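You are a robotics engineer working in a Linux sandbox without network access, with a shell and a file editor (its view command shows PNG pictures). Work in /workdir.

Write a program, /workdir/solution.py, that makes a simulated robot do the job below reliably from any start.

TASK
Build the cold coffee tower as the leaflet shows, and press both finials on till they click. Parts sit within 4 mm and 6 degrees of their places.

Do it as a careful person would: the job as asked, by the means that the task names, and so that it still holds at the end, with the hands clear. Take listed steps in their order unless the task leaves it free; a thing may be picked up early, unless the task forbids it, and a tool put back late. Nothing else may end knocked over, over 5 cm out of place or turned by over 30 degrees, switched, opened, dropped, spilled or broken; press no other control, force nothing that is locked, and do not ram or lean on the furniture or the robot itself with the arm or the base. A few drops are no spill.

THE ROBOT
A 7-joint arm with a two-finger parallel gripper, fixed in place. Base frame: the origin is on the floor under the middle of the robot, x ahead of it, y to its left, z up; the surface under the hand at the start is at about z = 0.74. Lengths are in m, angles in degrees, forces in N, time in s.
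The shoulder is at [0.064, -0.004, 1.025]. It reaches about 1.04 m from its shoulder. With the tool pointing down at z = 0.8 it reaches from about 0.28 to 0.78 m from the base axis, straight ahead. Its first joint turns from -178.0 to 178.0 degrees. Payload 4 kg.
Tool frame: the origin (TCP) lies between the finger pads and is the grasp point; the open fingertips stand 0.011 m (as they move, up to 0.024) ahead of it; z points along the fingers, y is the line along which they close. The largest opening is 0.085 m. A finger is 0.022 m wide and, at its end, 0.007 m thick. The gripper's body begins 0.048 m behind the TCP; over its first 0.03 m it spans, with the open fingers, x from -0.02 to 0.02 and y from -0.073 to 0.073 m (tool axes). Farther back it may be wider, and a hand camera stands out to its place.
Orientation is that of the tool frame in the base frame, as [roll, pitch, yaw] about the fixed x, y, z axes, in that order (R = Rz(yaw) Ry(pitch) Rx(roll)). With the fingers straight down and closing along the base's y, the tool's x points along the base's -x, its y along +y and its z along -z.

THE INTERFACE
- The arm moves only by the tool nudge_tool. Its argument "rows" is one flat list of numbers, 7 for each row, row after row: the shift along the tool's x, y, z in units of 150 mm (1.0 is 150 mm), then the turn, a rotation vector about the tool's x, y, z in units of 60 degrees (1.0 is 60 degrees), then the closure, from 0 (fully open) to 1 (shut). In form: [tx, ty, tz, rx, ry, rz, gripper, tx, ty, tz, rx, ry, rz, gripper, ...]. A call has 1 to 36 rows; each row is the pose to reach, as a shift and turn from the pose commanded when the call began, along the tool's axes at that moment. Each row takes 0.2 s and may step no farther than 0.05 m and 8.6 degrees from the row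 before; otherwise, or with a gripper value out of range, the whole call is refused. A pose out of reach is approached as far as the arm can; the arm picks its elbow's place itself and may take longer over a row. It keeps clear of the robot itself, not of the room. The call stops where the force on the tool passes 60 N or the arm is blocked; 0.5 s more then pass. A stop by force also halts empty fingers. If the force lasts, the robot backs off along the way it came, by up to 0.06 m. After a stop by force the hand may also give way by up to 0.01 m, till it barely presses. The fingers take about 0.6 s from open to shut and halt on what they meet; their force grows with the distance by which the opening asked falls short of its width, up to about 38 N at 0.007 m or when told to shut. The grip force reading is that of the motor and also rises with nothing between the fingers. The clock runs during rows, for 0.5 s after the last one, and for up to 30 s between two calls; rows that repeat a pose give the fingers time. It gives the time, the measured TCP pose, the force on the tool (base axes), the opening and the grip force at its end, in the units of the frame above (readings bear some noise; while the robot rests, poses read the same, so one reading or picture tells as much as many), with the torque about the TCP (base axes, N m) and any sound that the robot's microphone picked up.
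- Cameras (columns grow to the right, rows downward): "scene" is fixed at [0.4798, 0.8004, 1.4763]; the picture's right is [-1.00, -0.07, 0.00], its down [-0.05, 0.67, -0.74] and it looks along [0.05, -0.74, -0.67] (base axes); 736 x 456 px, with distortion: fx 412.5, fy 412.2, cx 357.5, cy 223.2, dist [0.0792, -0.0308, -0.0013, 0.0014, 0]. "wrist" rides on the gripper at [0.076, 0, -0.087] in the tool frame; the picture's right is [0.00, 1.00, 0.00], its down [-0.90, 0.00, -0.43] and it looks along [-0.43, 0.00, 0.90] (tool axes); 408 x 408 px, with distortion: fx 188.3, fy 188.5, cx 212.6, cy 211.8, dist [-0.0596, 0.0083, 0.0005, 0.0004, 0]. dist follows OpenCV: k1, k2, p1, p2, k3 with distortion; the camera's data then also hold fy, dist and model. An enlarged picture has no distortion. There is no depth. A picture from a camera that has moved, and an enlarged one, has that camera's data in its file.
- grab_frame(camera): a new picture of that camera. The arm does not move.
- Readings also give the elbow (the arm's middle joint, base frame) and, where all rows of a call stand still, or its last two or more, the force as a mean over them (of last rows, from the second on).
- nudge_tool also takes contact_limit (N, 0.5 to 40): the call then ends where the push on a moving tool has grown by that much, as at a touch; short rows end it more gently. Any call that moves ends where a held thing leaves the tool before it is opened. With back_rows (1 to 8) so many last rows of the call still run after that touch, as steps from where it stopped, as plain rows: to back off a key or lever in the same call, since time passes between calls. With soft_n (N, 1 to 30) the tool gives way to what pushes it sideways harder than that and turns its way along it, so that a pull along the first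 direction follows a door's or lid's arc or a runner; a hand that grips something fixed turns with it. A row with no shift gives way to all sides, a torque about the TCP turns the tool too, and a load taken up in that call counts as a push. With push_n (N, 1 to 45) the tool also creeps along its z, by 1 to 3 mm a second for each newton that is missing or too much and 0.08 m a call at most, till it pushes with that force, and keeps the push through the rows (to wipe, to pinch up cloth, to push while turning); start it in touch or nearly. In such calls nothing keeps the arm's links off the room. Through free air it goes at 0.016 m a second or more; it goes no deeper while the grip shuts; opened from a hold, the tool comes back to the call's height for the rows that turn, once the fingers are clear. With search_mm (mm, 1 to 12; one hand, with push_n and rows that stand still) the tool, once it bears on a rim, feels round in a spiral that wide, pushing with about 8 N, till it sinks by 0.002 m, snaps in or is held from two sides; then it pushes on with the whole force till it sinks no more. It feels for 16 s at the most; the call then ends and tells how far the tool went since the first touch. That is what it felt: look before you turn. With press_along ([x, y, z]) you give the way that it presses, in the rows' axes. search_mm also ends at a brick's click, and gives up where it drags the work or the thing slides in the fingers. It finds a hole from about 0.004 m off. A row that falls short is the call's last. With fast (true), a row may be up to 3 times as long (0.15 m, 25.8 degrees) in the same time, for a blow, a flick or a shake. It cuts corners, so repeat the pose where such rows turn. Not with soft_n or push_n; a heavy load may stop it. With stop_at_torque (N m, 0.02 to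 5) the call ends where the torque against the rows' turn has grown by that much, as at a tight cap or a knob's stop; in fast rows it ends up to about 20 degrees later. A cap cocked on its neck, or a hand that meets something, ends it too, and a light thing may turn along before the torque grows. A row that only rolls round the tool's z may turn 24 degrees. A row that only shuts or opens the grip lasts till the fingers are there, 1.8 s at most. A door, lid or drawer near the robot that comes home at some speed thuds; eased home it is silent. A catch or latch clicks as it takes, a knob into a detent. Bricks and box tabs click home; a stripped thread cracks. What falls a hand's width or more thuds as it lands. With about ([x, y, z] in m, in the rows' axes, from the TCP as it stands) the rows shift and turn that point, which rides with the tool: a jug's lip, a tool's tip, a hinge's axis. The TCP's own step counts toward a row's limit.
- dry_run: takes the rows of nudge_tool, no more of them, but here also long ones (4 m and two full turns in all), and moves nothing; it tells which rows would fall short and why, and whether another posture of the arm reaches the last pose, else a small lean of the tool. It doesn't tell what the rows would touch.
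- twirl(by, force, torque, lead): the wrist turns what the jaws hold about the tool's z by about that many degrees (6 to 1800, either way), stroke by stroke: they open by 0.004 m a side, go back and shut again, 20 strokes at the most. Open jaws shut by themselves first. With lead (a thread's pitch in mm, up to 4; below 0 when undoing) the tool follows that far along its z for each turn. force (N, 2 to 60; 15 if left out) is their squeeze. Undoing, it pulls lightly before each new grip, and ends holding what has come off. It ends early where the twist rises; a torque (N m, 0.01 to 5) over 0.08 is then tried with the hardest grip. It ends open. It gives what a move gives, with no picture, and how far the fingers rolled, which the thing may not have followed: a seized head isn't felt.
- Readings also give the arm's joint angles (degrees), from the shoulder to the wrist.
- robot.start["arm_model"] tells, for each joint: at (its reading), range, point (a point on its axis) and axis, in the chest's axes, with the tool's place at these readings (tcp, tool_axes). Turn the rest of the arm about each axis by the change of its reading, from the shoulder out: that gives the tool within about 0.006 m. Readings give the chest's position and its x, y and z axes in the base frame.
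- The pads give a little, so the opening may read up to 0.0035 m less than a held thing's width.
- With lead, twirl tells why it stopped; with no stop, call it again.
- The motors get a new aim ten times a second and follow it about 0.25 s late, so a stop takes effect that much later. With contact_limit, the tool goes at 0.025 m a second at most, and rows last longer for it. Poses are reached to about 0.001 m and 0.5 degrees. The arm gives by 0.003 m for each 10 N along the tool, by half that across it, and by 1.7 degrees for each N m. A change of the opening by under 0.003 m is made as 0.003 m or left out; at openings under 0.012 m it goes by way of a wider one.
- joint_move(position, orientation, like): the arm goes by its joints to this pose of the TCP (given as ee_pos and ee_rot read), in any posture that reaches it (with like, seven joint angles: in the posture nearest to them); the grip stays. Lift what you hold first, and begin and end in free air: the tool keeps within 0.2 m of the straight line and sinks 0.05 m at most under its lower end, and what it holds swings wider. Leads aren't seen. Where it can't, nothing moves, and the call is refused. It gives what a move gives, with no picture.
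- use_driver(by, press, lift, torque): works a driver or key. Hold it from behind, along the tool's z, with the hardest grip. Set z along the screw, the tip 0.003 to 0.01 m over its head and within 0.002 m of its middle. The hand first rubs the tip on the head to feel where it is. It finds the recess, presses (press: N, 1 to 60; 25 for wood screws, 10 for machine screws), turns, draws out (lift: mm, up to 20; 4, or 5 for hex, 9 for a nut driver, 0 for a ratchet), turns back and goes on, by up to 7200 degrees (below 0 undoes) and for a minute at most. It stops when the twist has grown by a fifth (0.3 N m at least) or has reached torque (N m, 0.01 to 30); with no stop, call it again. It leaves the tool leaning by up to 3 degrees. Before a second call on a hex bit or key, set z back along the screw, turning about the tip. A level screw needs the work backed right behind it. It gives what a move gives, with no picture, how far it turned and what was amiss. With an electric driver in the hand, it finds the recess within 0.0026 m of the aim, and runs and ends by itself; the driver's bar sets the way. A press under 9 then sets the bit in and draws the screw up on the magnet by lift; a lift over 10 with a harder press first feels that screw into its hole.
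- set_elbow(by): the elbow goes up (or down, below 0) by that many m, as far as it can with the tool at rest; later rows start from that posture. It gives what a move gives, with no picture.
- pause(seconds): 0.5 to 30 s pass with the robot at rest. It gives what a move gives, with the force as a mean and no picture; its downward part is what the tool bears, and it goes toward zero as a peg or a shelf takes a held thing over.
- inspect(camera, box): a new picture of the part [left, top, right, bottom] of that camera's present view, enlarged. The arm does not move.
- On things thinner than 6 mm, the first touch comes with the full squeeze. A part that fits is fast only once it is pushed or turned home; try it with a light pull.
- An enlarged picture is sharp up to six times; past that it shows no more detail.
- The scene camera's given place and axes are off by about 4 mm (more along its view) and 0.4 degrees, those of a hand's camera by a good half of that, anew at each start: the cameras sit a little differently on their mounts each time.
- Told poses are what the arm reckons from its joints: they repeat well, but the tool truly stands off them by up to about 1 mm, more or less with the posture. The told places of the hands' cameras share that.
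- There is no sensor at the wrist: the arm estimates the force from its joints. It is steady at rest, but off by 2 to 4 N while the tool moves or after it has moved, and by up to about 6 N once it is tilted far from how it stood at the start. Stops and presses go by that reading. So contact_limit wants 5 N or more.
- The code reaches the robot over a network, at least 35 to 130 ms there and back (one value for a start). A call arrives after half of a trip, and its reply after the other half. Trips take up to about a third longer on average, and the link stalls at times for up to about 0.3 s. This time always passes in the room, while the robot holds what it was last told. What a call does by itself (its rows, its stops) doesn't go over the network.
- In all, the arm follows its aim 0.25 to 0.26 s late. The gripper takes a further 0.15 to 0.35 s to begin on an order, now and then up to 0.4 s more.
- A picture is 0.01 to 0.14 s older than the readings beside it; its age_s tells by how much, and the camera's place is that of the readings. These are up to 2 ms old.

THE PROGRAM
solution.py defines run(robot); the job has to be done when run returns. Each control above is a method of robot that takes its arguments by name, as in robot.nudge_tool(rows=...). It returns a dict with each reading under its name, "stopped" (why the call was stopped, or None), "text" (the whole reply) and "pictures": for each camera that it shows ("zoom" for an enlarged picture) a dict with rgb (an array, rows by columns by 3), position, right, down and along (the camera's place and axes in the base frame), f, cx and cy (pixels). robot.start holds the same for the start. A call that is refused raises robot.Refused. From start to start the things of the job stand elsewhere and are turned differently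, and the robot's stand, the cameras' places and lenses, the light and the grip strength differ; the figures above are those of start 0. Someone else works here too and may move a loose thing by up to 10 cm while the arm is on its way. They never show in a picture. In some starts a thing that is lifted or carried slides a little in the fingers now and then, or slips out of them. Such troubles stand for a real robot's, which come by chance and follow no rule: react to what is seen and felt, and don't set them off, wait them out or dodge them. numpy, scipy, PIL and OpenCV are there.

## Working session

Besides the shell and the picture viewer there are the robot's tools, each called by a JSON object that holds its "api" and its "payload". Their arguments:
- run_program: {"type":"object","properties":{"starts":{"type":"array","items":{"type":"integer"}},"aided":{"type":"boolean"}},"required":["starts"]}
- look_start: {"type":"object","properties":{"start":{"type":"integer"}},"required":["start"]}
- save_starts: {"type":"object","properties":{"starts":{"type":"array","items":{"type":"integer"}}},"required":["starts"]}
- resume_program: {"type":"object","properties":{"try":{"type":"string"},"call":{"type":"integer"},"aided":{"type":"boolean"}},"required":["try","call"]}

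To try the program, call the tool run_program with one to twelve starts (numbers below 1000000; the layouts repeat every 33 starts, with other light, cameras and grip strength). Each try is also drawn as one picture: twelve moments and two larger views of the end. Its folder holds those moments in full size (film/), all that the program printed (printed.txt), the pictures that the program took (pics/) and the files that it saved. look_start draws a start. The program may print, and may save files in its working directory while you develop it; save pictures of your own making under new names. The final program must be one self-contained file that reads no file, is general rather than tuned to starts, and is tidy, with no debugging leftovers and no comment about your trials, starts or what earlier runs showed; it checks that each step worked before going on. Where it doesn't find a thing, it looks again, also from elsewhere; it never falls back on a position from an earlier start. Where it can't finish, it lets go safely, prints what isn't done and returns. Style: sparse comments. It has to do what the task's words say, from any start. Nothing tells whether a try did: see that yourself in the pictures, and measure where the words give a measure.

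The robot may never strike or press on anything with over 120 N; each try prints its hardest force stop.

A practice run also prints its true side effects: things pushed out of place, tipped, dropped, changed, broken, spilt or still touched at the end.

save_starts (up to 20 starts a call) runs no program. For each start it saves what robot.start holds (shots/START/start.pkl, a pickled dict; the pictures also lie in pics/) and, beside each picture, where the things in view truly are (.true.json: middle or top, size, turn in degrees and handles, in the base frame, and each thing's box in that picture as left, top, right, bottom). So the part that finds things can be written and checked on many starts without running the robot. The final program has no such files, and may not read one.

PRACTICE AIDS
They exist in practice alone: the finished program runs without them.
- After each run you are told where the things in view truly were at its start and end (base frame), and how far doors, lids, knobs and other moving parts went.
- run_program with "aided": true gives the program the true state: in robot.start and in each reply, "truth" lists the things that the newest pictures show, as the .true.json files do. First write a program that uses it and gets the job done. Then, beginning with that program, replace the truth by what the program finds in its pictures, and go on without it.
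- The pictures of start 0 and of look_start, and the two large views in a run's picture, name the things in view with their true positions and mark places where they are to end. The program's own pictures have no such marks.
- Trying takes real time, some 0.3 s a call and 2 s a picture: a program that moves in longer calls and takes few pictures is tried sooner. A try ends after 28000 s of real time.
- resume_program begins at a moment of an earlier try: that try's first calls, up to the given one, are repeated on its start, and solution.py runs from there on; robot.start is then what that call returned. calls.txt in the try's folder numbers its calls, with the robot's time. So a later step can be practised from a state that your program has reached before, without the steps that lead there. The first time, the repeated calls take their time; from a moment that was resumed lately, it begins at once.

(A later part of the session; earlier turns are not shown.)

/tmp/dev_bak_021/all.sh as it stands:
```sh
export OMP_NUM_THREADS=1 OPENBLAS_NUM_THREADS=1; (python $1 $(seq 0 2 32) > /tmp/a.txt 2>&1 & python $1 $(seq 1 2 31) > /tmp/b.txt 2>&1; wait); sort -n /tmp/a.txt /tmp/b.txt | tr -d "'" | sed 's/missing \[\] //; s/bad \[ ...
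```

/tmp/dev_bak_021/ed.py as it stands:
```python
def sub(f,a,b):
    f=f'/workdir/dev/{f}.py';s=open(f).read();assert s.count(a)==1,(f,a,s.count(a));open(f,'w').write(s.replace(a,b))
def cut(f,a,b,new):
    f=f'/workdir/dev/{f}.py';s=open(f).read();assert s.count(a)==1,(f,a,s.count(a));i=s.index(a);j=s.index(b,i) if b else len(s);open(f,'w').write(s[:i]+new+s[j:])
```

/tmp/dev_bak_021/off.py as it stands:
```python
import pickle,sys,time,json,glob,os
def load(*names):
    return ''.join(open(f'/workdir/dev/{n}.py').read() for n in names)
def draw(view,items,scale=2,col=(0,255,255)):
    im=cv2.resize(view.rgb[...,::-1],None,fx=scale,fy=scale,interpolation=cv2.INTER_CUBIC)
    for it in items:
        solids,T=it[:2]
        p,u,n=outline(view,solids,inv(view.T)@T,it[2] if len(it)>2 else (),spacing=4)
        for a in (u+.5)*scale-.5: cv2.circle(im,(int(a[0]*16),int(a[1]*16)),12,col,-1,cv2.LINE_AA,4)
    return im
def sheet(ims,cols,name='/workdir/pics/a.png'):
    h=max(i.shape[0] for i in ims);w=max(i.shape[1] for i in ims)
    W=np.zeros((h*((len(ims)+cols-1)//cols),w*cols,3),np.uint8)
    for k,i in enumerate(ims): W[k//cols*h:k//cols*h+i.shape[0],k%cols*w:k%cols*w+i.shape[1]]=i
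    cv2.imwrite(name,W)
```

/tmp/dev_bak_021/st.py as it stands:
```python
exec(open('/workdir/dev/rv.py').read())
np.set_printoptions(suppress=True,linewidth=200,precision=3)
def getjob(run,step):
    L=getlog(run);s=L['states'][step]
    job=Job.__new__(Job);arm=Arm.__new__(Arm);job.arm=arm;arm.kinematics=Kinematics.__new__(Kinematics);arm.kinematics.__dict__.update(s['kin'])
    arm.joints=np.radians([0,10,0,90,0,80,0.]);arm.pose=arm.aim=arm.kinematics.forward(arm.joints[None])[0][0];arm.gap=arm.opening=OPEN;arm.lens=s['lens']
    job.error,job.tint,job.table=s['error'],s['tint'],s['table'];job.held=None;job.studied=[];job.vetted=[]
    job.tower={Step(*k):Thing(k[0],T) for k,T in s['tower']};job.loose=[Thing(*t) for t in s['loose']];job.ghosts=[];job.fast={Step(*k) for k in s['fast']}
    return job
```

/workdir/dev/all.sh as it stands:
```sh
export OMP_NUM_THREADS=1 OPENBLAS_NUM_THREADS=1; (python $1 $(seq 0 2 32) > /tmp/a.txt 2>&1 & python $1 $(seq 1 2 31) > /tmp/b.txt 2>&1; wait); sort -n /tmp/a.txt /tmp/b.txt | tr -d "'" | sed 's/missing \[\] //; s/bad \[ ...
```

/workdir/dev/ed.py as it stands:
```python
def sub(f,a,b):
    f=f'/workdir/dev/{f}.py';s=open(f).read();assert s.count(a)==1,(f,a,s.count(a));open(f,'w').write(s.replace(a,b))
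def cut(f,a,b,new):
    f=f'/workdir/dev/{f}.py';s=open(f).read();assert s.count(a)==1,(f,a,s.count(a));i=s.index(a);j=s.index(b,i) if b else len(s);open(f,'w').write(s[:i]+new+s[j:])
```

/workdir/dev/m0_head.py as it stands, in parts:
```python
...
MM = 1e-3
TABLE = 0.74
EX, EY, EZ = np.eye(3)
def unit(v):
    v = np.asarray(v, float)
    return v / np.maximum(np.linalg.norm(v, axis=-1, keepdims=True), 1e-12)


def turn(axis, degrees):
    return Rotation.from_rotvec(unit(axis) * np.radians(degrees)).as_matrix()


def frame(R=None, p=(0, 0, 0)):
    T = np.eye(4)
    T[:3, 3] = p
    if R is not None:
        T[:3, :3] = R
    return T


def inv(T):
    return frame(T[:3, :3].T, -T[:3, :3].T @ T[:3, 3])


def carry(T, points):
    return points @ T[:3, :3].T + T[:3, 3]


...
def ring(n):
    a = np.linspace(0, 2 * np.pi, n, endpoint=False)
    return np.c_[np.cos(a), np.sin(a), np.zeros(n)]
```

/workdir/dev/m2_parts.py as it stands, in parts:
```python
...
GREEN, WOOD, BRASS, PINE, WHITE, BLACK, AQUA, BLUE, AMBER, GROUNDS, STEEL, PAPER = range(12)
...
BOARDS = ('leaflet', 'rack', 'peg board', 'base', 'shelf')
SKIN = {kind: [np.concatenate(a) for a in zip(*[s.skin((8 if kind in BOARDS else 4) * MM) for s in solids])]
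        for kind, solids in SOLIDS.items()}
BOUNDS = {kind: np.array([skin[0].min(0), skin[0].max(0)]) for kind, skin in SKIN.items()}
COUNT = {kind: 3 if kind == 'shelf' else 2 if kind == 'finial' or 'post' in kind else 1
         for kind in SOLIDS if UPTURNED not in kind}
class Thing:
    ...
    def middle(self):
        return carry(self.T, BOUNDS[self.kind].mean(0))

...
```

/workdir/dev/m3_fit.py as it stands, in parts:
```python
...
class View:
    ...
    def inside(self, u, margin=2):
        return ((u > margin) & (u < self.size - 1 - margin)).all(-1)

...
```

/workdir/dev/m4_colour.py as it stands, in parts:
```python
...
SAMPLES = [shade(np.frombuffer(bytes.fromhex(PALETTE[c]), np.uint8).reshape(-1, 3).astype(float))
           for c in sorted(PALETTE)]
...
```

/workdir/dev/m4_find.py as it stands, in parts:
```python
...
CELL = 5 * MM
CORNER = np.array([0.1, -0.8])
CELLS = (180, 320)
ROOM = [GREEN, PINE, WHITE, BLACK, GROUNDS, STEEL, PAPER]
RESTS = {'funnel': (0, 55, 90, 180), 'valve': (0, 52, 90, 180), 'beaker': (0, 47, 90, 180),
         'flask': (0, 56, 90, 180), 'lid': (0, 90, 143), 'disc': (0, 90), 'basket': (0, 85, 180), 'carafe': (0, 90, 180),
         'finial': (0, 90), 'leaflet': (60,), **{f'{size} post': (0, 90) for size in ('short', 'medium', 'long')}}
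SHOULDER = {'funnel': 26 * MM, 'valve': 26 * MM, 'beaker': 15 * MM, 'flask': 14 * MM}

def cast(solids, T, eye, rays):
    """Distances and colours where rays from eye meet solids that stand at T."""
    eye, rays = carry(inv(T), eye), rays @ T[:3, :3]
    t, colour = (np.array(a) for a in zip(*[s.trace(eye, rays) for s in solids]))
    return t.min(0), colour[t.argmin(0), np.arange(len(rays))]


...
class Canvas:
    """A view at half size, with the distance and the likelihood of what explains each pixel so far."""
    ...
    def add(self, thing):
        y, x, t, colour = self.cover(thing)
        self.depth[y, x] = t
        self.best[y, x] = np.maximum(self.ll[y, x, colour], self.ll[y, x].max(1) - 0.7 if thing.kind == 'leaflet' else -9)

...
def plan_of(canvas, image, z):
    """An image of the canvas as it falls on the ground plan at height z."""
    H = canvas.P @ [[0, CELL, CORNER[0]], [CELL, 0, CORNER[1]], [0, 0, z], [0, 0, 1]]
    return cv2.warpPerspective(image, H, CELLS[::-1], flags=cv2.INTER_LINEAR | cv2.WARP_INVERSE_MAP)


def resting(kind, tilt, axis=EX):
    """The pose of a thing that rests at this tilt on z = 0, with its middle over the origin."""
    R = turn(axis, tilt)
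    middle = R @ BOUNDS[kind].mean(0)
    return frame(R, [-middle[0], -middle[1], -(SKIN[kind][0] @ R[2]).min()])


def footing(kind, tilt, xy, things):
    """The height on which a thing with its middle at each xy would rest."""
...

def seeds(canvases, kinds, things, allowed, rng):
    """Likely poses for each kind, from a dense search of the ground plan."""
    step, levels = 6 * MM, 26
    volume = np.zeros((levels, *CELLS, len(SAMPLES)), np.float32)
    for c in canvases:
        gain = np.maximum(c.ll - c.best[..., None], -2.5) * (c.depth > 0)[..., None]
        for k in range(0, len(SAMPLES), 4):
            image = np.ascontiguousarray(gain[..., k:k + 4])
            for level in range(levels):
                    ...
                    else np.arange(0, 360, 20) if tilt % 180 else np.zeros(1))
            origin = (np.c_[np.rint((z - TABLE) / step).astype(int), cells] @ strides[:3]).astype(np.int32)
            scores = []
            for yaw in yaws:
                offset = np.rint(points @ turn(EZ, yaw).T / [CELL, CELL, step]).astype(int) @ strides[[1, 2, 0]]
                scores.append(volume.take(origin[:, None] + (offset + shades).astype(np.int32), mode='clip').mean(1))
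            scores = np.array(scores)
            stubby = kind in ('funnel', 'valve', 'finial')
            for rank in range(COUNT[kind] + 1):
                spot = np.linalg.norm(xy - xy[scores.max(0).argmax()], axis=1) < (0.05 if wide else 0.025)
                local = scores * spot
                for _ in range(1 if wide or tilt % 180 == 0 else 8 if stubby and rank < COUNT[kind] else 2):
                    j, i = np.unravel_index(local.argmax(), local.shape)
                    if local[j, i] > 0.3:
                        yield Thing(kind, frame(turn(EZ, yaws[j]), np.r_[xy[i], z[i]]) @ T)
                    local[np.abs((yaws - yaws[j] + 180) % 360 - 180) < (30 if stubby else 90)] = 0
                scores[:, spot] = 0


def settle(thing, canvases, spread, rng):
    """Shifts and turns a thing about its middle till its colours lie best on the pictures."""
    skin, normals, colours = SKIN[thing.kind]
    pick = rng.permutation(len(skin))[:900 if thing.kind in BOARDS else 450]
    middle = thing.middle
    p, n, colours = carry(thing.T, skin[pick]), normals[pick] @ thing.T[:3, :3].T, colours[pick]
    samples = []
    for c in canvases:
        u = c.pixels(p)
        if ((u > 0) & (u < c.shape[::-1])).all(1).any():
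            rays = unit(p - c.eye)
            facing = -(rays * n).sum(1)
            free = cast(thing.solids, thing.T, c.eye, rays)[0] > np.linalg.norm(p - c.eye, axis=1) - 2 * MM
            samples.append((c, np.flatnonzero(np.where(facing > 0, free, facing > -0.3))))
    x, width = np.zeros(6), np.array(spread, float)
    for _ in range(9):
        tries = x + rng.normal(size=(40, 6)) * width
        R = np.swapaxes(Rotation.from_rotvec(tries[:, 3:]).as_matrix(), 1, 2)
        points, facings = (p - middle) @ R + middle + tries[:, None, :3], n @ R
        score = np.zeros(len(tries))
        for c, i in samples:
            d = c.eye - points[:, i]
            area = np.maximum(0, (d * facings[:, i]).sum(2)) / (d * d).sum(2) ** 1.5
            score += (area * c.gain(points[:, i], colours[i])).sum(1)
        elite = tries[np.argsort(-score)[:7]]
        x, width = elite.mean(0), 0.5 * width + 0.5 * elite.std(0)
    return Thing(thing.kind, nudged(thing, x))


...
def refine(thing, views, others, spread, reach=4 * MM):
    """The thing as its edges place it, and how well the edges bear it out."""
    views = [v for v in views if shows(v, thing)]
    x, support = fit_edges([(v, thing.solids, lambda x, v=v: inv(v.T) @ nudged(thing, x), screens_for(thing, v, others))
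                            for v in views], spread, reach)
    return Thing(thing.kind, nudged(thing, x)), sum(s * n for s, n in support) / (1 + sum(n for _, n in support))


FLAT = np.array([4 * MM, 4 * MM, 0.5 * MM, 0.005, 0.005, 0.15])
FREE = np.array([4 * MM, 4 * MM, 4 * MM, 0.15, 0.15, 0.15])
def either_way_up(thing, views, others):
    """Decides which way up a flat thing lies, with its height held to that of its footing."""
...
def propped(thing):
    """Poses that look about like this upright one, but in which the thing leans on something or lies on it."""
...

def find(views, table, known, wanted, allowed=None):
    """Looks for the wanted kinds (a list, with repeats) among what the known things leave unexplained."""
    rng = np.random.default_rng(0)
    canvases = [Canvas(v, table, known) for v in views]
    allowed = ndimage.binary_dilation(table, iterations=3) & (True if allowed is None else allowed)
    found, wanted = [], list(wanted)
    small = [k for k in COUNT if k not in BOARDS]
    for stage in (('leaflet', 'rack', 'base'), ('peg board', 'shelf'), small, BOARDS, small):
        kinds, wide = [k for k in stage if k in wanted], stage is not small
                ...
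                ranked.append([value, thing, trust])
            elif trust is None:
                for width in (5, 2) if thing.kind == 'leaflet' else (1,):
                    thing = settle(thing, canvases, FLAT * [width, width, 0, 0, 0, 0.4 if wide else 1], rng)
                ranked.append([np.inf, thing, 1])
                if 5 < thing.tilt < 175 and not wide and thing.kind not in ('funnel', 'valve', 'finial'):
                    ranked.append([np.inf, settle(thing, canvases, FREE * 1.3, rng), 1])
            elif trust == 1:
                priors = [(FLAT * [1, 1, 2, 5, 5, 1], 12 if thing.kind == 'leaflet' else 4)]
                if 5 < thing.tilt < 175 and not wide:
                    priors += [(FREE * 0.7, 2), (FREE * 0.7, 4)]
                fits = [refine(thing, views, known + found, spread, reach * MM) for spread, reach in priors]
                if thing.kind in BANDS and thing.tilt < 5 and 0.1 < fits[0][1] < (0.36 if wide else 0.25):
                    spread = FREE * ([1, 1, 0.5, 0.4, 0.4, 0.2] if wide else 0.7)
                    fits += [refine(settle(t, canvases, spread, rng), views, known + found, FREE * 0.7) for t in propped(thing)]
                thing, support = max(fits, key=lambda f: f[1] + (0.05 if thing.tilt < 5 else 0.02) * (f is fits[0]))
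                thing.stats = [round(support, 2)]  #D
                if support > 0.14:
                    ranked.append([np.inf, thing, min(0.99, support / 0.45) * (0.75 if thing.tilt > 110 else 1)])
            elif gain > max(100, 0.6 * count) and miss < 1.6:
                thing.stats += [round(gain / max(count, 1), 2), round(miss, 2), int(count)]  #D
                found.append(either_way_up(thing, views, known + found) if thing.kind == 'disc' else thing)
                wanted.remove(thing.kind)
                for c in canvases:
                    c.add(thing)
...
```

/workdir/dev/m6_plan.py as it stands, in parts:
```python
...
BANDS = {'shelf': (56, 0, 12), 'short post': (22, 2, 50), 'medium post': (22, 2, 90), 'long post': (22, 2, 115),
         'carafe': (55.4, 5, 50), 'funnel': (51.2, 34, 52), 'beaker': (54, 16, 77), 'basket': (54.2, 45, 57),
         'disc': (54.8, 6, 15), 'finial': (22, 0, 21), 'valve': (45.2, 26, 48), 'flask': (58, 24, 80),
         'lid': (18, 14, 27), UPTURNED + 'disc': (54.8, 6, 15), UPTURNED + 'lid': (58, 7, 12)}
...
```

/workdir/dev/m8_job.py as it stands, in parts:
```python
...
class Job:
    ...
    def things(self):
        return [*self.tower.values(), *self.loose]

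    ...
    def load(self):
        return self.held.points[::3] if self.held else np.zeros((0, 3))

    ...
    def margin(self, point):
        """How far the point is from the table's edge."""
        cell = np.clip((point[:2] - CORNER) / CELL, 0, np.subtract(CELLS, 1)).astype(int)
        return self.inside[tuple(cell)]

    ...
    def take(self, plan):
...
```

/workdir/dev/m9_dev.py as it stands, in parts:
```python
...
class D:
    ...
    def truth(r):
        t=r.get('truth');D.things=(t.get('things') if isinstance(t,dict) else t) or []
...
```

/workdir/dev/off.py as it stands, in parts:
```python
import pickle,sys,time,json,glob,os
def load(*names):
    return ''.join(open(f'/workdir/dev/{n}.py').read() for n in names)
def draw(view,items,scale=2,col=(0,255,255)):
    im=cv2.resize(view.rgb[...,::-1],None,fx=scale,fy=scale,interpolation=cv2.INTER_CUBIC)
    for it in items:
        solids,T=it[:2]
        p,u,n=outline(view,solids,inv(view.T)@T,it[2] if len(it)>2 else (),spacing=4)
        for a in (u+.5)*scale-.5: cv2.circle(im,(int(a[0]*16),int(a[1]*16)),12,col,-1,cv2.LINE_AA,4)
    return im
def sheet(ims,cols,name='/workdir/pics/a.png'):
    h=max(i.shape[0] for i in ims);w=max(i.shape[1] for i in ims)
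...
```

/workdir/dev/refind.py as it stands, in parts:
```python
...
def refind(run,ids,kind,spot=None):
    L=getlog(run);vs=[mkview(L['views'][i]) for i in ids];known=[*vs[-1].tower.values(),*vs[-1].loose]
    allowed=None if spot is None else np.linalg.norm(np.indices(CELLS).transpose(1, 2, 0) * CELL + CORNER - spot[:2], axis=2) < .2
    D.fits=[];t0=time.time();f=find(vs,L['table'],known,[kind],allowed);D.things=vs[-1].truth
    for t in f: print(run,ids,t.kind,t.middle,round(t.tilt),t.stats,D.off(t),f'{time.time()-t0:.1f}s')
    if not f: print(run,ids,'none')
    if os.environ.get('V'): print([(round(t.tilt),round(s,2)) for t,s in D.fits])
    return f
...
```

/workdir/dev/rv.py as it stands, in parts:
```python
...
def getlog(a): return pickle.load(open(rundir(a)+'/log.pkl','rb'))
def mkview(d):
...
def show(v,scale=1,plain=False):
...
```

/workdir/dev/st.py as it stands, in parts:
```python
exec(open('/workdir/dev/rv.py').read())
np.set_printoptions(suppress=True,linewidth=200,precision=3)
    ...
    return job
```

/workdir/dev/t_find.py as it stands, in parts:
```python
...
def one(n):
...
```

```bash
cd /workdir/dev; export OMP_NUM_THREADS=1 OPENBLAS_NUM_THREADS=1; cat > /tmp/e8.py <<'EOF'
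from ed import *
cut('m4_find','''                priors = [(FLAT * [1, 1, 2, 5, 5, 1]''','''                thing.stats = [round(support''','''                thing, support = pin_down(thing, canvases, known + found, rng)
''')
sub('m4_find','def find(views,','''def pin_down(thing, canvases, others, rng):
    """The best fit to the edges from the thing's rough pose, or from others that are easily mistaken for it."""
    views, wide = [c.view for c in canvases], thing.kind in BOARDS
    shifts = (0, -8, 8, -16, 16) if thing.kind == 'peg board' else (0,)
    plain = max((refine(Thing(thing.kind, thing.T @ frame(p=EX * d * MM)), views, others, FLAT * [1, 1, 2, 5, 5, 1],
                        (12 if thing.kind == 'leaflet' else 4) * MM) for d in shifts), key=lambda f: f[1])
    fits = [plain]
    if 5 < thing.tilt < 175 and not wide:
        fits += [refine(thing, views, others, FREE * 0.7, reach * MM) for reach in (2, 4)]
    elif thing.kind in BANDS and thing.tilt < 5 and 0.1 < plain[1] < (0.36 if wide else 0.25):
        spread = FREE * ([1, 1, 0.5, 0.4, 0.4, 0.2] if wide else 0.7)
        fits += [refine(settle(t, canvases, spread, rng), views, others, FREE * 0.7) for t in propped(thing)]
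    return max(fits, key=lambda f: f[1] + (0.05 if thing.tilt < 5 else 0.02) * (f is plain))


def find(views,''')
sub('m4_find','''            for rank in range(COUNT[kind] + 1):
''','''            for rank in range(7 if 'post' in kind and tilt == 0 else COUNT[kind] + 1):
''')
EOF
PYTHONPATH=. python3 /tmp/e8.py; cd ..; bash dev/all.sh dev/t_find.py | cut -c1-200 | grep "missing\|bad\|Error\|post\|shelf"; cut -d' ' -f2 /tmp/a.txt | tr '\n' ' '; python3 - <<'EOF'
import pickle
exec(open('/workdir/dev/st.py').read())
out=[]
for n in range(33):
    F=[Thing(k,T) for k,T,s in pickle.load(open(f'/tmp/found{n}.pkl','rb'))];b=[f for f in F if f.kind=='peg board'][0]
    p=carry(inv(b.T),np.array([t['centre'] for t in truth(n)['things'] if t['name'] in('long post','medium post')]))*1e3
    e=np.c_[(p[:,0]-25+25)%50-25,p[:,1]].mean(0)
    if abs(e).max()>2.5: out.append((n,e.round(1).tolist()))
print(out)
EOF
```

```text
5 18s worst 2.0 odd [(short post, 90)]
8 25s worst 1.8 odd [(beaker, 90), (short post, 90), (short post, 90)]
12 23s worst 1.8 odd [(flask, 59), (short post, 90), (funnel, 57)]
14 27s worst 1.5 missing [short post] bad [(short post, 293, 1, 0, [0.39, (2.35), (0.76), 316])] 
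15 21s worst 2.1 odd [(short post, 71), (finial, 0)]
17 23s worst 1.1 missing [short post] bad [(short post, 223, 0, 0, [0.41, (2.12), (0.85), 350])] odd [(valve, 53)]
21s 23s 21s 22s 25s 26s 23s 27s 23s 27s 21s 20s 23s 20s 22s 29s 27s [(3, [-2.6, -0.8]), (24, [-1.2, 2.7])]
```

```bash
cd /workdir; awk '/STEP 6/,/STEP 9/' runs/026_start118/calls_log.txt | grep -v "call \|  view\|relocate\| gap" | cut -c1-175
```

```text
292 STEP 6 short post real 519 cpu 53
292  take short post c1.0 lean 0 [ 0. 0. 41.] q [38. 60. 0. 57. -0. 63. 62.]
299  presence short post s0.38 g2.7 n155 v50 true(-0.0 0.4 0.0) tilt 0/0
301  presence short post s0.43 g2.9 n8169 v51 true(0.1 0.0 0.0) tilt 0/0
313  put c0.5 q [-10. 27. -0. 100. 0. 54. 14.]
313  grip s0.31 best s0.31 (0, 0, 1) (-0.1 -0.1 0.5 -0.3 -0.9 -0.0) v52 true(-0.3 0.5 -0.6) tilt 0/1
313  tower (0.6 -0.1 -0.0 0.2) [ 0. -0.2] medi0.38/36 shel0.60/69 base0.56/29
319  inserted [0.4 0.1 0.4] [-1.9 4.2 5.6] None
324  tower (0.2 0.1 0.4 0.0) [ 0. -0.2] shor0.42/256 medi0.00/0 shel0.34/109 base0.33/77
324  presence short post s0.42 g1.9 n3931 v53 true(-0.6 -0.0 0.0) tilt 0/0
324 STEP 7 short post real 571 cpu 57
324  take short post c1.0 lean -0 [ 0. 0. 41.] q [ 45. 35. -0. 117. 0. 28. -26.]
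331  presence short post s0.38 g2.7 n152 v54 true(-0.1 0.2 0.0) tilt 0/0
333  presence short post s0.52 g2.5 n8097 v55 true(-0.2 0.3 -0.0) tilt 0/0
340  draw in [0.11 0. 0. ] 0.06
347  text: heard: thud
347 TROUBLE practice drop: left the tool
353  presence base s0.47 g3.3 n4009 v57 true(0.3 -0.2 0.0) tilt 0/0
353  tower (-0.8 -0.2 -0.5 -0.1) [ 0. -0.] base0.37/120 cara0.35/30 medi0.00/0 medi0.18/33 funn0.61/86 shel0.48/118 base0.48/141 cara0.37/25 medi0.00/0 medi0.21/29 funn0.61/86
353  presence carafe s0.36 g1.4 n194 v57 true(0.0 0.8 0.0) tilt 0/0
353  presence medium post s0.00 g3.2 n9 v57 true(-0.0 1.0 0.0) tilt 0/0
353  presence medium post s0.25 g3.1 n104 v57 true(0.8 0.7 0.0) tilt 0/0
353  presence shelf s0.41 g1.1 n3630 v57 true(0.0 0.6 0.0) tilt 0/0
353  presence funnel s0.63 g2.7 n1335 v57 true(0.2 0.3 0.0) tilt 0/0
353  presence short post s0.26 g1.2 n420 v57 true(0.2 0.1 0.0) tilt 0/0
357  tower (0.5 -0.1 0.7 0.1) [0.5 0.1] shor0.10/63 medi0.00/0 shel0.31/115 funn0.47/159 cara0.00/0 base0.37/120
357  presence short post s0.17 g0.1 n981 v58 true(-3.1 32.6 -102.0) tilt 0/0
357 STEP 8 shelf real 621 cpu 62
357  take shelf c2.5 lean 0 [ 0. 0. 22.] q [ 27. 38. -0. 117. 0. 25. -24.]
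361  presence shelf s0.64 g3.9 n1591 v59 true(-0.2 0.4 0.0) tilt 0/0
363  presence shelf s0.62 g3.7 n11737 v60 true(-0.1 0.3 0.0) tilt 0/0
375  put c0.2 q [-8. 33. 0. 83. 0. 65. 13.]
375  grip s0.48 best s0.48 (0, 0, 1) (0.4 -0.0 1.0 0.0 0.0 -0.0) v61 true(-0.3 0.2 -0.1) tilt 0/0
375  tower (-0.2 0.2 -0.2 -0.1) [ 0.1 0. -0. -0.1] shor0.47/37 shor0.03/75 medi0.00/0 shel0.47/17 funn0.62/11 cara0.00/0 base0.36/14
382  inserted [ 0.2 -0.1 -0.7] [1. 1.6 2.5] None
386  tower (-0.8 -1.7 -0.3 -1.3) [ 0.7 -0.4] shel0.27/233 funn0.24/30 shel0.00/0 shor0.05/34 shor0.01/26 medi0.00/0
386  presence shelf s0.28 g0.8 n7479 v62 true(2.2 2.3 -10.0) tilt 10/0
386 STEP 9 beaker real 663 cpu 64
```

```bash
cd /workdir; awk '/STEP 17/,0' runs/026_start120/calls_log.txt | grep -v "call \|  view\|relocate\| gap" | cut -c1-165 | grep -v "presence \(carafe\|medium\|short\|long\|funnel\|beaker\|basket\|disc\|shelf\|base\|finial\)" | head -56
```

```text
1165 STEP 17 valve real 1919 cpu 181
1165  take valve c1.7 lean 0 [ 0. 0. 55.] q [-14. 34. -0. 114. 0. 32. 82.]
1176 POSTURE [-15. -0. -0. 106. 0. 75. 83.] [ -5. -0. 9. 106. -0. 75. 83.]
1178  presence valve s0.44 g3.9 n321 v183 true(-0.4 -0.6 0.0) tilt 0/0
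1180  presence valve s0.43 g3.7 n21190 v184 true(-0.7 -1.1 -0.0) tilt 0/0
1187  text: stopped in row 6: the held thing left the tool; the commanded pose is now the measured one
1187 TROUBLE stopped in row 6: the held thing left the tool; the commanded pose is now the measured one
1192 POSTURE [-61. -1. -1. 109. -42. 87. 113.] [-53. -1. 7. 109. -42. 87. 112.]
1197  tower (-2.2 1.3 0.2 -0.0) [ 0. -0.] base0.49/139 cara0.34/54 medi0.17/22 medi0.26/22 funn0.45/31 shel0.30/73 base0.47/98 cara0.32/20 medi0.00/0 medi0.00/0 funn
1202  tower (0.0 -0.3 -1.6 -0.1) [0.3 2.1] valv0.09/377 shel0.68/193 disc0.35/43 bask0.39/35
1202  presence valve s0.09 g-3.4 n9472 v187 true(-52.7 -161.0 -295.0) tilt 52/0
1205  tower (0.1 0.2 -1.2 0.1) [-0. 0.] valv0.03/372 shel0.60/184 disc0.30/40 bask0.13/34 long0.00/0
1205  presence valve s0.03 g-3.4 n9446 v188 true(-52.7 -161.2 -295.0) tilt 52/0
1205  seek ['valve'] [ 0.451 -0.093 0.76 ] 0.16
1210  found valve [ 0.465 -0.099 0.756] 52 0.42 3.82 0.21 1595
1210  seek ['valve'] [ 0.465 -0.099 0.757] 0.059930412156464
1217  found valve [ 0.465 -0.1 0.756] 53 0.37 3.63 0.43 11499
1217  take valve c2.0 lean 12 [ 0. 2. 55.] q [-15. 67. -0. 58. -1. 96. -2.]
1227  presence valve s0.41 g3.5 n332 v193 true(-1.4 0.8 -0.5) tilt 52/54
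1229  presence valve s0.41 g3.7 n14713 v194 true(-0.5 0.4 -0.3) tilt 52/55
1243 TROUBLE practice drop: left the tool
1251  tower (-0.2 0.3 0.3 0.0) [ 0. -0.] base0.51/136 cara0.36/53 medi0.35/21 medi0.16/21 funn0.39/31 shel0.32/83 base0.46/98 cara0.27/20 medi0.00/0 medi0.00/0 funn0
1255  tower (0.1 -0.2 -1.5 -0.1) [-0.8 -1.6] valv0.07/374 shel0.63/191 disc0.44/43 bask0.34/50
1255  presence valve s0.08 g3.6 n9275 v197 true(-9.6 -2.6 24.0) tilt 119/0
1255 STEP 18 flask real 2070 cpu 201
1255  take flask c0.8 lean -12 [ 2. 0. 66.] q [-33. 28. 2. 128. 15. 33. 36.]
1261  presence flask s0.29 g2.7 n711 v198
1263  presence flask s0.32 g2.7 n20578 v199
1270  draw in [0.1 0.05 0. ] 0.04
1278  put c0.3 q [16. 19. 1. 70. 12. 90. 95.]
1278  grip s0.17 best s0.17 (0, 0, 1) (-2.0 0.0 2.0 0.1 -0.2 -0.0) v200
1278  tower (0.2 0.3 -0.4 -0.2) [0.5 0.2] valv0.11/159 shel0.44/126 disc0.28/11 bask0.26/9
1282  text: stopped in row 7: the force on the tool changed by as much as was asked; the commanded pose now lies on the row's line, as far along as the tool got
1282  inserted [-0. -0.6 30.5] [ 1.6 2.4 -0.9] touch
1284  text: stopped in row 6: the force on the tool changed by as much as was asked; the commanded pose now lies on the row's line, as far along as the tool got
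1284  inserted [ 0.6 0.4 29.6] [ 0.6 0.8 -0.4] touch
1287  put c0.2 q [16. 19. 1. 69. 12. 91. 95.]
1287  grip s0.19 best s0.19 (0, 0, 1) (-0.3 -0.0 0.4 -0.0 -0.0 0.0) v201
1287  tower (-0.6 -0.1 -0.4 0.0) [0.2 0.6] valv0.06/160 shel0.45/128 disc0.39/11 bask0.00/0 fini0.33/58
1291  text: stopped in row 8: the force on the tool changed by as much as was asked; the commanded pose now lies on the row's line, as far along as the tool got
1291  inserted [-0.3 0.4 29.2] [0.4 0.5 0.3] touch
1292  text: stopped in row 6: the force on the tool changed by as much as was asked; the commanded pose now lies on the row's line, as far along as the tool got
1292  inserted [-0.1 0.3 29.2] [1.7 1.6 0.5] touch
1295  put c0.2 q [16. 19. 1. 69. 12. 91. 95.]
1295  grip s0.18 best s0.18 (0, 0, 1) (-0.1 0.0 0.1 0.0 0.0 -0.0) v202
1295  tower (0.3 0.2 -0.4 0.1) [0.1 0.2] valv0.05/163 shel0.46/128 disc0.36/12 bask0.31/9 fini0.27/57
1299  text: stopped in row 8: the force on the tool changed by as much as was asked; the commanded pose now lies on the row's line, as far along as the tool got
1299  inserted [ 0.1 -0.3 29.1] [0.8 1.9 0.6] touch
1300  text: stopped in row 6: the force on the tool changed by as much as was asked; the commanded pose now lies on the row's line, as far along as the tool got
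1300  inserted [-0. -0. 29.] [0.3 0.9 0.4] touch
1303  put c0.2 q [16. 19. 1. 69. 12. 91. 95.]
1303  grip s0.17 best s0.17 (0, 0, 1) (0.0 -0.0 0.0 0.0 -0.0 -0.0) v203
1303  tower (-0.2 -0.1 -0.5 -0.0) [0.2 0.2] valv0.05/158 shel0.46/130 disc0.38/13 bask0.00/0 fini0.25/58
1307  text: stopped in row 8: the force on the tool changed by as much as was asked; the commanded pose now lies on the row's line, as far along as the tool got
1307  inserted [-1.1 0.1 28.9] [ 1.3 -0.1 0.6] touch
1308  text: stopped in row 6: the force on the tool changed by as much as was asked; the commanded pose now lies on the row's line, as far along as the tool got
```

```bash
cd /workdir; export OMP_NUM_THREADS=1 OPENBLAS_NUM_THREADS=1; for r in 112 121 122; do echo == $r; tac runs/026_start$r/calls_log.txt | awk '{print} /practice drop/{exit}' | tac | grep -v "call \|presence\|  tower" | head -16 | cut -c1-110 | tr '\n' '|'; echo; done; cat > /tmp/v.py <<'EOF'
exec(open('/workdir/dev/rv.py').read())
ims=[]
for a in sys.argv[1:]:
    r,i=a.split(':');im=show(mkview(getlog(r if '_' in r else '026_start'+r)['views'][int(i.rstrip('p'))]),float(os.environ.get('S',.75)),i.endswith('p'));cv2.putText(im,a[-8:],(3,16),0,.6,(0,0,255),2);ims.append(im)
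sheet(ims,4)
EOF
cp /tmp/v.py dev/vv.py
```

```text
== 112
447 TROUBLE practice drop: left the tool|453 POSTURE [-81. 0. -1. 122. -43. 85. 14.] [-38. -1. 42. 123. -42. 85. 15.]|453  view 67|456 POSTURE [ 13. 1. 22. 116. -1. 85. 38.] [ -2. 1. 6. 116. -1. 85. 37.]|460  view 68|466 POSTURE [-3. 1. -0. 91. -0. 79. 3.] [24. 0. 27. 92. -0. 79. 3.]|466  view 69|469  view 70|469  seek ['basket'] [0.359 0.03 0.76 ] 0.16|472  view 71|475  view 72|475  found basket [0.433 0.021 0.786] 82 0.3 1.8 1.15 2895|475  seek ['basket'] [0.433 0.021 0.785] 0.06772978640549164|481  view 73|487  view 74|487  found basket [0.433 0.021 0.786] 81 0.32 1.85 1.14 13901|
== 121
134 TROUBLE practice drop: left the tool|137  view 23|141  view 24|144  view 25|148  view 26|148  seek ['medium post'] [ 0.497 -0.112 0.76 ] 0.16|150  view 27|153  view 28|153  absent basket [ 0.511 -0.243 0.769] 3.52 2575|153  found basket [ 0.449 -0.242 0.768] 0 0.45 3.19 0.29 2507|153  found medium post [ 0.517 -0.066 0.773] 89 0.36 1.91 0.34 1721|153  seek ['medium post'] [ 0.517 -0.066 0.772] 0.08195900570160478|158  view 29|161  view 30|161  found medium post [ 0.517 -0.066 0.772] 90 0.38 1.68 0.45 6793|161  take medium post c0.8 lean -0 [ 0. 0. 81.] q [ 18. 45. 0. 79. 0. 56. -93.]|
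== 122
640 TROUBLE practice drop: left the tool|645  view 101|648  view 102|654  view 103|657  view 104|657  seek ['long post'] [ 0.632 -0.057 0.76 ] 0.16|662  view 105|665  view 106|670  view 107|670  search all ['long post']|674  view 108|676  view 109|678  view 110|680  view 111|682  view 112|685  view 113|
```

```bash
cd /workdir; export OMP_NUM_THREADS=1 OPENBLAS_NUM_THREADS=1; python3 dev/vv.py 112:73p 112:74 121:30 122:105p 122:106p 122:107p 120:197p 118:58; tail -14 runs/026_start121/calls_log.txt | head -3 | cut -c1-150; grep -A12 "161  take" runs/026_start121/log.txt | cut -c1-120 | head -5
```

```text
 File "solution.py", line 2047, in build
 self.advance(step)
 ~~~~~~~~~~~~^^^^^^
161  take medium post c0.8 lean -0 [ 0. 0. 81.] q [ 18. 45. 0. 79. 0. 56. -93.]
167  relocate medium post s0.29 [ 0.2 0.2 -0. ] 0.0deg v31 true(-0.6 0.0 0.5) tilt 0/0
169  relocate medium post s0.36 [-0.3 0.1 0. ] 0.0deg v32 true(-0.3 -0.0 0.5) tilt 0/0
180  put c0.2 q [-15. 33. -0. 102. 0. 45. -71.]
180  grip s0.32 best s0.32 (0, 0, 1) (-0.3 -0.0 -0.3 -0.3 -0.1 -0.0) v33 true(-0.5 1.2 0.4) tilt 1/1
```

View /workdir/pics/a.png

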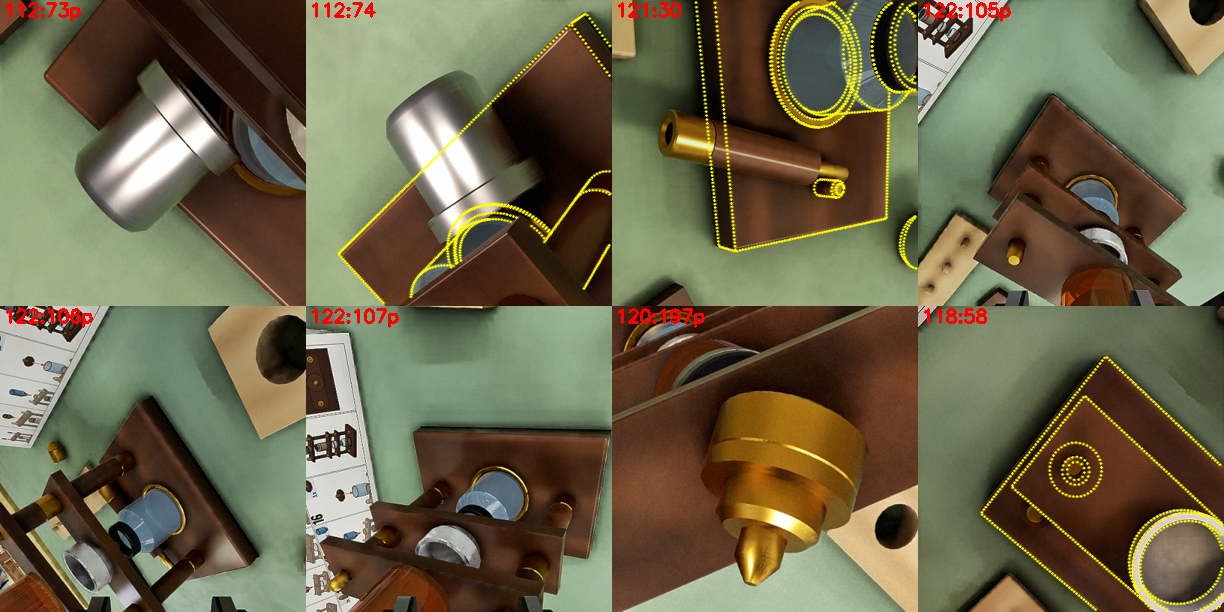

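```bash
cd /workdir; export OMP_NUM_THREADS=1 OPENBLAS_NUM_THREADS=1; cat > /tmp/d3.py <<'EOF'
import sys;n=int(sys.argv[1]);sys.argv=['x']
exec(open('/workdir/dev/t_find.py').read())
P=np.array([t['centre'] for t in truth(n)['things'] if t['name']=='short post']);print(P)
_w=worth
def worth(t,c):
    r=_w(t,c)
    if t.kind=='short post' and np.linalg.norm(t.middle[:2]-P[:,:2],axis=1).min()<.03 and t.tilt<40: print(t.kind,t.middle.round(3),round(t.tilt),getattr(t,'stats',''),round(r[0]),round(r[1],2),r[2])
    return r
_s=seeds
def seeds(c,k,*a): print('stage',k[:3]);return _s(c,k,*a)
print(one(n)[0])
EOF
python3 /tmp/d3.py 17 | uniq | cut -c1-110 > /tmp/o1 & python3 /tmp/d3.py 14 | uniq| cut -c1-110 > /tmp/o2; wait; cat /tmp/o1 /tmp/o2
```

```text
[[0.202 0.309 0.78 ]
 [0.37  0.455 0.78 ]]
stage ['leaflet', 'rack', 'base']
stage ['peg board', 'shelf']
stage ['short post', 'medium post', 'long post']
stage ['short post']
short post [0.215 0.315 0.78 ] 0  -278 2.62 348.0
short post [0.375 0.455 0.78 ] 0  218 1.92 368.0
short post [0.371 0.454 0.78 ] 0  737 0.87 353.0
short post [0.371 0.455 0.78 ] 0 [0.41] 741 0.85 350.0
17 23s worst 1.1 missing ['short post'] bad [('short post', 223, 0, 0, [0.41, (2.12), (0.85), 350])] odd [('va
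[[0.266 0.104 0.78 ]
 [0.419 0.353 0.792]]
stage ['leaflet', 'rack', 'base']
stage ['peg board', 'shelf']
stage ['shelf']
stage ['short post', 'medium post', 'long post']
stage ['short post']
short post [0.265 0.105 0.78 ] 0  722 0.85 315.0
short post [0.265 0.104 0.78 ] 0  736 0.81 321.0
short post [0.266 0.104 0.78 ] 1 [0.39] 744 0.76 316.0
14 27s worst 1.5 missing ['short post'] bad [('short post', 293, 1, 0, [0.39, (2.35), (0.76), 316])] odd []
```

```bash
cd /workdir/dev; export OMP_NUM_THREADS=1 OPENBLAS_NUM_THREADS=1; mkdir -p bak; cp m*.py bak/; cat > /tmp/e9.py <<'EOF'
from ed import *
cut('m4_find','def seeds(canvases','def settle(','''def colour_volume(canvases, floor):
    """For each level over the floor and each cell, how much each material there would add to explaining the pictures."""
    volume = np.zeros((LEVELS, *CELLS, len(SAMPLES)), np.float32)
    for c in canvases:
        gain = np.maximum(c.ll - c.best[..., None], -2.5) * (c.depth > 0)[..., None]
        layers = [np.ascontiguousarray(gain[..., k:k + 4]) for k in range(0, len(SAMPLES), 4)]
        aside = ((GROUND - c.eye[:2]) ** 2).sum(2)
        for level, z in enumerate(floor + LEVEL * np.arange(LEVELS)):
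            shown = plan_of(c, c.depth.astype(np.float32), z) + 0.006 > np.sqrt(aside + (z - c.eye[2]) ** 2)
            volume[level] += np.dstack([plan_of(c, layer, z) for layer in layers]) * shown[..., None]
    return volume


def matches(volume, floor, thing, spots, rng):
    """The thing, turned about the vertical and set on those of the spots where its colours fit best."""
    kind, wide, upright = thing.kind, thing.kind in BOARDS, not 1 < thing.tilt < 179
    points, shades = [], []
    for eye in ring(5) * 0.16 + EZ * 0.4:
        rays = unit(rng.choice(thing.points, 30 if wide else 16) - eye)
        t, colour = cast(thing.solids, thing.T, eye, rays)
        hit = np.isfinite(t)
        points.append(eye + rays[hit] * t[hit, None])
        shades.append(colour[hit])
    points, shades = np.vstack(points), np.concatenate(shades)
    low = points[:, 2] < (LEVELS - 1) * LEVEL
    yaws = (np.arange(-130, -49, 5) if kind == 'leaflet' else np.arange(0, 180, 6) if wide
            else np.zeros(1) if upright else np.arange(0, 360, 20))

    def index(p):
        return (np.rint(p / [CELL, CELL, LEVEL]) @ np.array(volume.strides)[[1, 2, 0]] / volume.itemsize).astype(np.int32)

    origins = index(spots - np.r_[CORNER, floor])[:, None]
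    scores = np.array([volume.take(origins + index(points[low] @ turn(EZ, yaw).T) + shades[low], mode='clip').mean(1)
                       for yaw in yaws])
    stubby = kind in STUBBY
    for rank in range(7 if 'post' in kind and upright else COUNT[kind] + 1):
        near = np.linalg.norm(spots - spots[scores.max(0).argmax()], axis=1) < (0.05 if wide else 0.025)
        local = scores * near
        for _ in range(1 if wide or upright else 8 if stubby and rank < COUNT[kind] else 2):
            j, i = np.unravel_index(local.argmax(), local.shape)
            if local[j, i] > 0.3:
                yield Thing(kind, frame(turn(EZ, yaws[j]), spots[i]) @ thing.T)
            local[np.abs((yaws - yaws[j] + 180) % 360 - 180) < (30 if stubby else 90)] = 0
        scores[:, near] = 0


def seeds(canvases, kinds, things, allowed, rng):
    """Likely poses for each kind as it rests on the table or a board, from a dense search of the ground plan."""
    volume = colour_volume(canvases, TABLE)
    evidence = volume[:12].max(0)
    for kind in kinds:
        for board in things:
            if board.kind == 'peg board' and 'post' in kind:
                yield from (Thing(kind, board.T @ frame(p=peg.at + EZ * 0.012)) for peg in board.solids[1:])
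            if board.kind == 'rack' and kind in SHOULDER:
                yield from (Thing(kind, board.T @ frame(p=[x, 0, 0.03 - SHOULDER[kind]])) for x, _ in board.solids[0].holes)
        near = allowed & (ndimage.maximum_filter(evidence[..., np.unique(SKIN[kind][2])].max(2), 5) > 1.5)
        xy = GROUND[::2, ::2][near[::2, ::2]] if kind in BOARDS else GROUND[near]
        for tilt in RESTS.get(kind, (0,)) if len(xy) else ():
            spots = np.c_[xy, footing(kind, tilt, xy, things)]
            yield from matches(volume, TABLE, Thing(kind, resting(kind, tilt)), spots, rng)


def stray_seeds(canvases, kinds, things, allowed, rng):
    """Likely poses at any tilt and height, for parts that may be caught on other things."""
    within = [t.points[:, 2].max() for t in things if t.kind != 'leaflet' and allowed[cell_of(t.middle)]]
    for floor in np.arange(TABLE - 0.03, max(within, default=0) + 0.01, 0.09):
        volume = colour_volume(canvases, floor)
        for kind in kinds:
            evidence = ndimage.uniform_filter(volume[..., np.unique(SKIN[kind][2])].max(3), 3)[5:21] * allowed
            best = np.argpartition(evidence.ravel(), -2000)[-2000:]
            level, i, j = np.unravel_index(best[evidence.ravel()[best] > 1], evidence.shape)
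            spots = np.c_[GROUND[i, j], floor + (level + 5) * LEVEL]
            for tilt in (range(-60, 61, 30) if kind == 'shelf' else range(0, 181, 30)) if len(spots) else ():
                centred = frame(turn(EX, tilt)) @ frame(p=-BOUNDS[kind].mean(0))
                yield from matches(volume, floor, Thing(kind, centred), spots, rng)


''')
sub('m4_find','''ROOM = [GREEN''','''GROUND = np.indices(CELLS).transpose(1, 2, 0) * CELL + CORNER
LEVEL, LEVELS = 6 * MM, 26
STUBBY = ('funnel', 'valve', 'finial')
ROOM = [GREEN''')
sub('m4_find','''def cast(solids''','''def cell_of(point):
    return tuple(np.clip((point[:2] - CORNER) / CELL, 0, np.subtract(CELLS, 1)).astype(int))


def cast(solids''')
sub('m4_find','''    if 5 < thing.tilt < 175 and not wide:
        fits += [refine(thing, views, others, FREE * 0.7, reach''','''    if thing.kind in BANDS and 5 < thing.tilt < 175:
        fits += [refine(thing, views, others, FREE * 0.7, reach''')
cut('m4_find','def find(views,','PADS = ','''def is_borne(thing, others):
    """Whether the thing touches the table or another thing, as it must if it is at rest."""
    height = thing.points[:, 2].min() - TABLE
    return height > -4 * MM and min([height] + [cKDTree(t.points).query(thing.points)[0].min() for t in others]) < 5 * MM


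def find(views, table, known, wanted, region=None, hints=()):
    """Looks for the wanted kinds (a list, with repeats) among what the known things leave unexplained.
    Guesses are settled by colour, pinned down by edges and taken up, always the most promising first.
    Within a given region, parts may lie in any way."""
    rng = np.random.default_rng(0)
    canvases = [Canvas(v, table, known) for v in views]
    allowed = ndimage.binary_dilation(table, iterations=3) & (True if region is None else region)
    found, wanted = [], list(wanted)
    small = [k for k in COUNT if k not in BOARDS]
    for stage in (('leaflet', 'rack', 'base'), ('peg board', 'shelf'), small, BOARDS, small, small)[:6 if region is None else 3]:
        kinds = [k for k in stage if k in wanted]
        if not kinds:
            continue
        ranked = [[np.inf, t, None, False] for t in seeds(canvases, kinds, known + found, allowed, rng)]
        ranked += [[np.inf, t, 1, False] for t in hints if t.kind in kinds]
        if region is not None:
            ranked += [[np.inf, t, None, True] for t in stray_seeds(canvases, kinds, known + found, allowed, rng) if t.kind in BANDS]
        while ranked:
            ranked.sort(key=lambda r: r[0])
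            claim, thing, trust, stray = ranked.pop()
            if thing.kind not in wanted or claim <= 0:
                continue
            wide = thing.kind in BOARDS
            gain, miss, count = worth(thing, canvases)
            value = gain * np.exp(-0.5 * miss) * (2 if trust is None else trust) * (0.8 if stray else 1)
            if trust is None and not stray:
                value = max(value, 1)
            if value < 0.95 * claim:
                ranked.append([value, thing, trust, stray])
            elif trust is None and stray:
                ranked.append([np.inf, settle(thing, canvases, FREE, rng), 1, True])
            elif trust is None:
                for width in (5, 2) if thing.kind == 'leaflet' else (1,):
                    thing = settle(thing, canvases, FLAT * [width, width, 0, 0, 0, 0.4 if wide else 1], rng)
                ranked.append([np.inf, thing, 1, False])
                if 5 < thing.tilt < 175 and not wide and thing.kind not in STUBBY:
                    ranked.append([np.inf, settle(thing, canvases, FREE * 1.3, rng), 1, False])
            elif trust == 1:
                thing, support = pin_down(thing, canvases, known + found, rng)
                thing.stats = [round(support, 2), 'stray' * stray]  #D
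                if support > (0.2 if stray else 0.14) and (thing.kind not in BANDS or is_borne(thing, known + found) or region is None):
                    ranked.append([np.inf, thing, min(0.99, support / 0.45) * (0.75 if thing.tilt > 110 else 1), stray])
            elif gain > max(100, 0.6 * count) and miss < 1.6:
                thing.stats += [round(gain / max(count, 1), 2), round(miss, 2), int(count)]  #D
                found.append(either_way_up(thing, views, known + found) if thing.kind == 'disc' else thing)
                wanted.remove(thing.kind)
                for c in canvases:
                    c.add(thing)
    return found


''')
sub('m8_job','''        cell = np.clip((point[:2] - CORNER) / CELL, 0, np.subtract(CELLS, 1)).astype(int)
        return self.inside[tuple(cell)]''','''        return self.inside[cell_of(point)]''')
sub('m8_job','np.indices(CELLS).transpose(1, 2, 0) * CELL + CORNER - spot[:2]','GROUND - spot[:2]')
EOF
PYTHONPATH=. python3 /tmp/e9.py; cd ..; sed -i 's/    if os.environ.get(.V.).*//; s/D.fits=\[\];//' dev/refind.py; python3 - <<'EOF'
import sys;sys.argv=['x','y']
exec(open('/workdir/dev/refind.py').read())
def rf(run,ids,kind,spot):
    L=getlog(run)
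    for i in ids: L['views'][i]['tower']=[t for t in L['views'][i]['tower'] if t[0][0]!=kind or kind=='short post' and t[0][1]<0]
    globals()['getlog0']=getlog;globals()['getlog']=lambda r:L
    refind(run,ids,kind,np.array(spot));globals()['getlog']=getlog0
rf('025_start106',[65,66],'long post',[.622,.219])
rf('026_start120',[196,197],'valve',[.518,.06])
rf('026_start120',[195,196],'valve',[.518,.06])
rf('026_start118',[56,57],'short post',[.6,-.06])
rf('026_start118',[56,57,58],'short post',[.6,-.06])
rf('026_start122',[101,102],'long post',[.58,.02])
rf('026_start122',[101,102,105,106],'long post',[.58,.02])
rf('026_start112',[71,72],'basket',[.4,.02])
refind('025_start100',[31,32],'shelf',np.array([.53,-.06]))
EOF
```

```text
025_start106 [65, 66] long post [0.611 0.29  0.824] 12 [0.42, '', np.float64(1.25), np.float64(0.92), 1191] v-1 true(-1.2 0.8 0.7) tilt 12/12 1.3s
026_start120 [196, 197] valve [0.509 0.056 1.076] 119 [0.28, 'stray', np.float64(3.65), np.float64(0.22), 11171] v-1 true(-2.0 -1.1 -0.8) tilt 119/119 20.8s
026_start120 [195, 196] valve [0.508 0.055 1.074] 120 [0.29, 'stray', np.float64(3.69), np.float64(0.17), 1993] v-1 true(-1.5 -0.3 1.1) tilt 119/120 9.1s
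026_start118 [56, 57] short post [ 0.634 -0.03   0.8  ] 0 [0.24, '', np.float64(1.3), np.float64(1.59), 152] v-1 true(-0.2 0.5 2.2) tilt 0/0 7.3s
026_start118 [56, 57, 58] short post [ 0.634 -0.03   0.8  ] 0 [0.25, '', np.float64(1.45), np.float64(1.26), 379] v-1 true(-0.2 0.1 2.0) tilt 0/0 5.8s
026_start122 [101, 102] long post [ 0.517 -0.045  0.998] 1 [0.39, 'stray', np.float64(2.24), np.float64(0.49), 944] v-1 true(0.9 0.7 0.4) tilt 0/1 2.0s
026_start122 [101, 102, 105, 106] long post [ 0.518 -0.043  0.998] 0 [0.42, 'stray', np.float64(2.2), np.float64(0.5), 965] v-1 true(0.5 -0.6 -0.5) tilt 0/0 3.9s
026_start112 [71, 72] basket [0.433 0.021 0.786] 82 [0.31, 'stray', np.float64(1.82), np.float64(1.14), 2881] v-1 true(-0.1 0.8 0.4) tilt 81/82 3.9s
025_start100 [31, 32] shelf [ 0.532 -0.064  0.759] 20 [0.41, '', np.float64(3.04), np.float64(0.43), 7908] v-1 true(0.2 -0.6 1.8) tilt 21/20 2.6s
```

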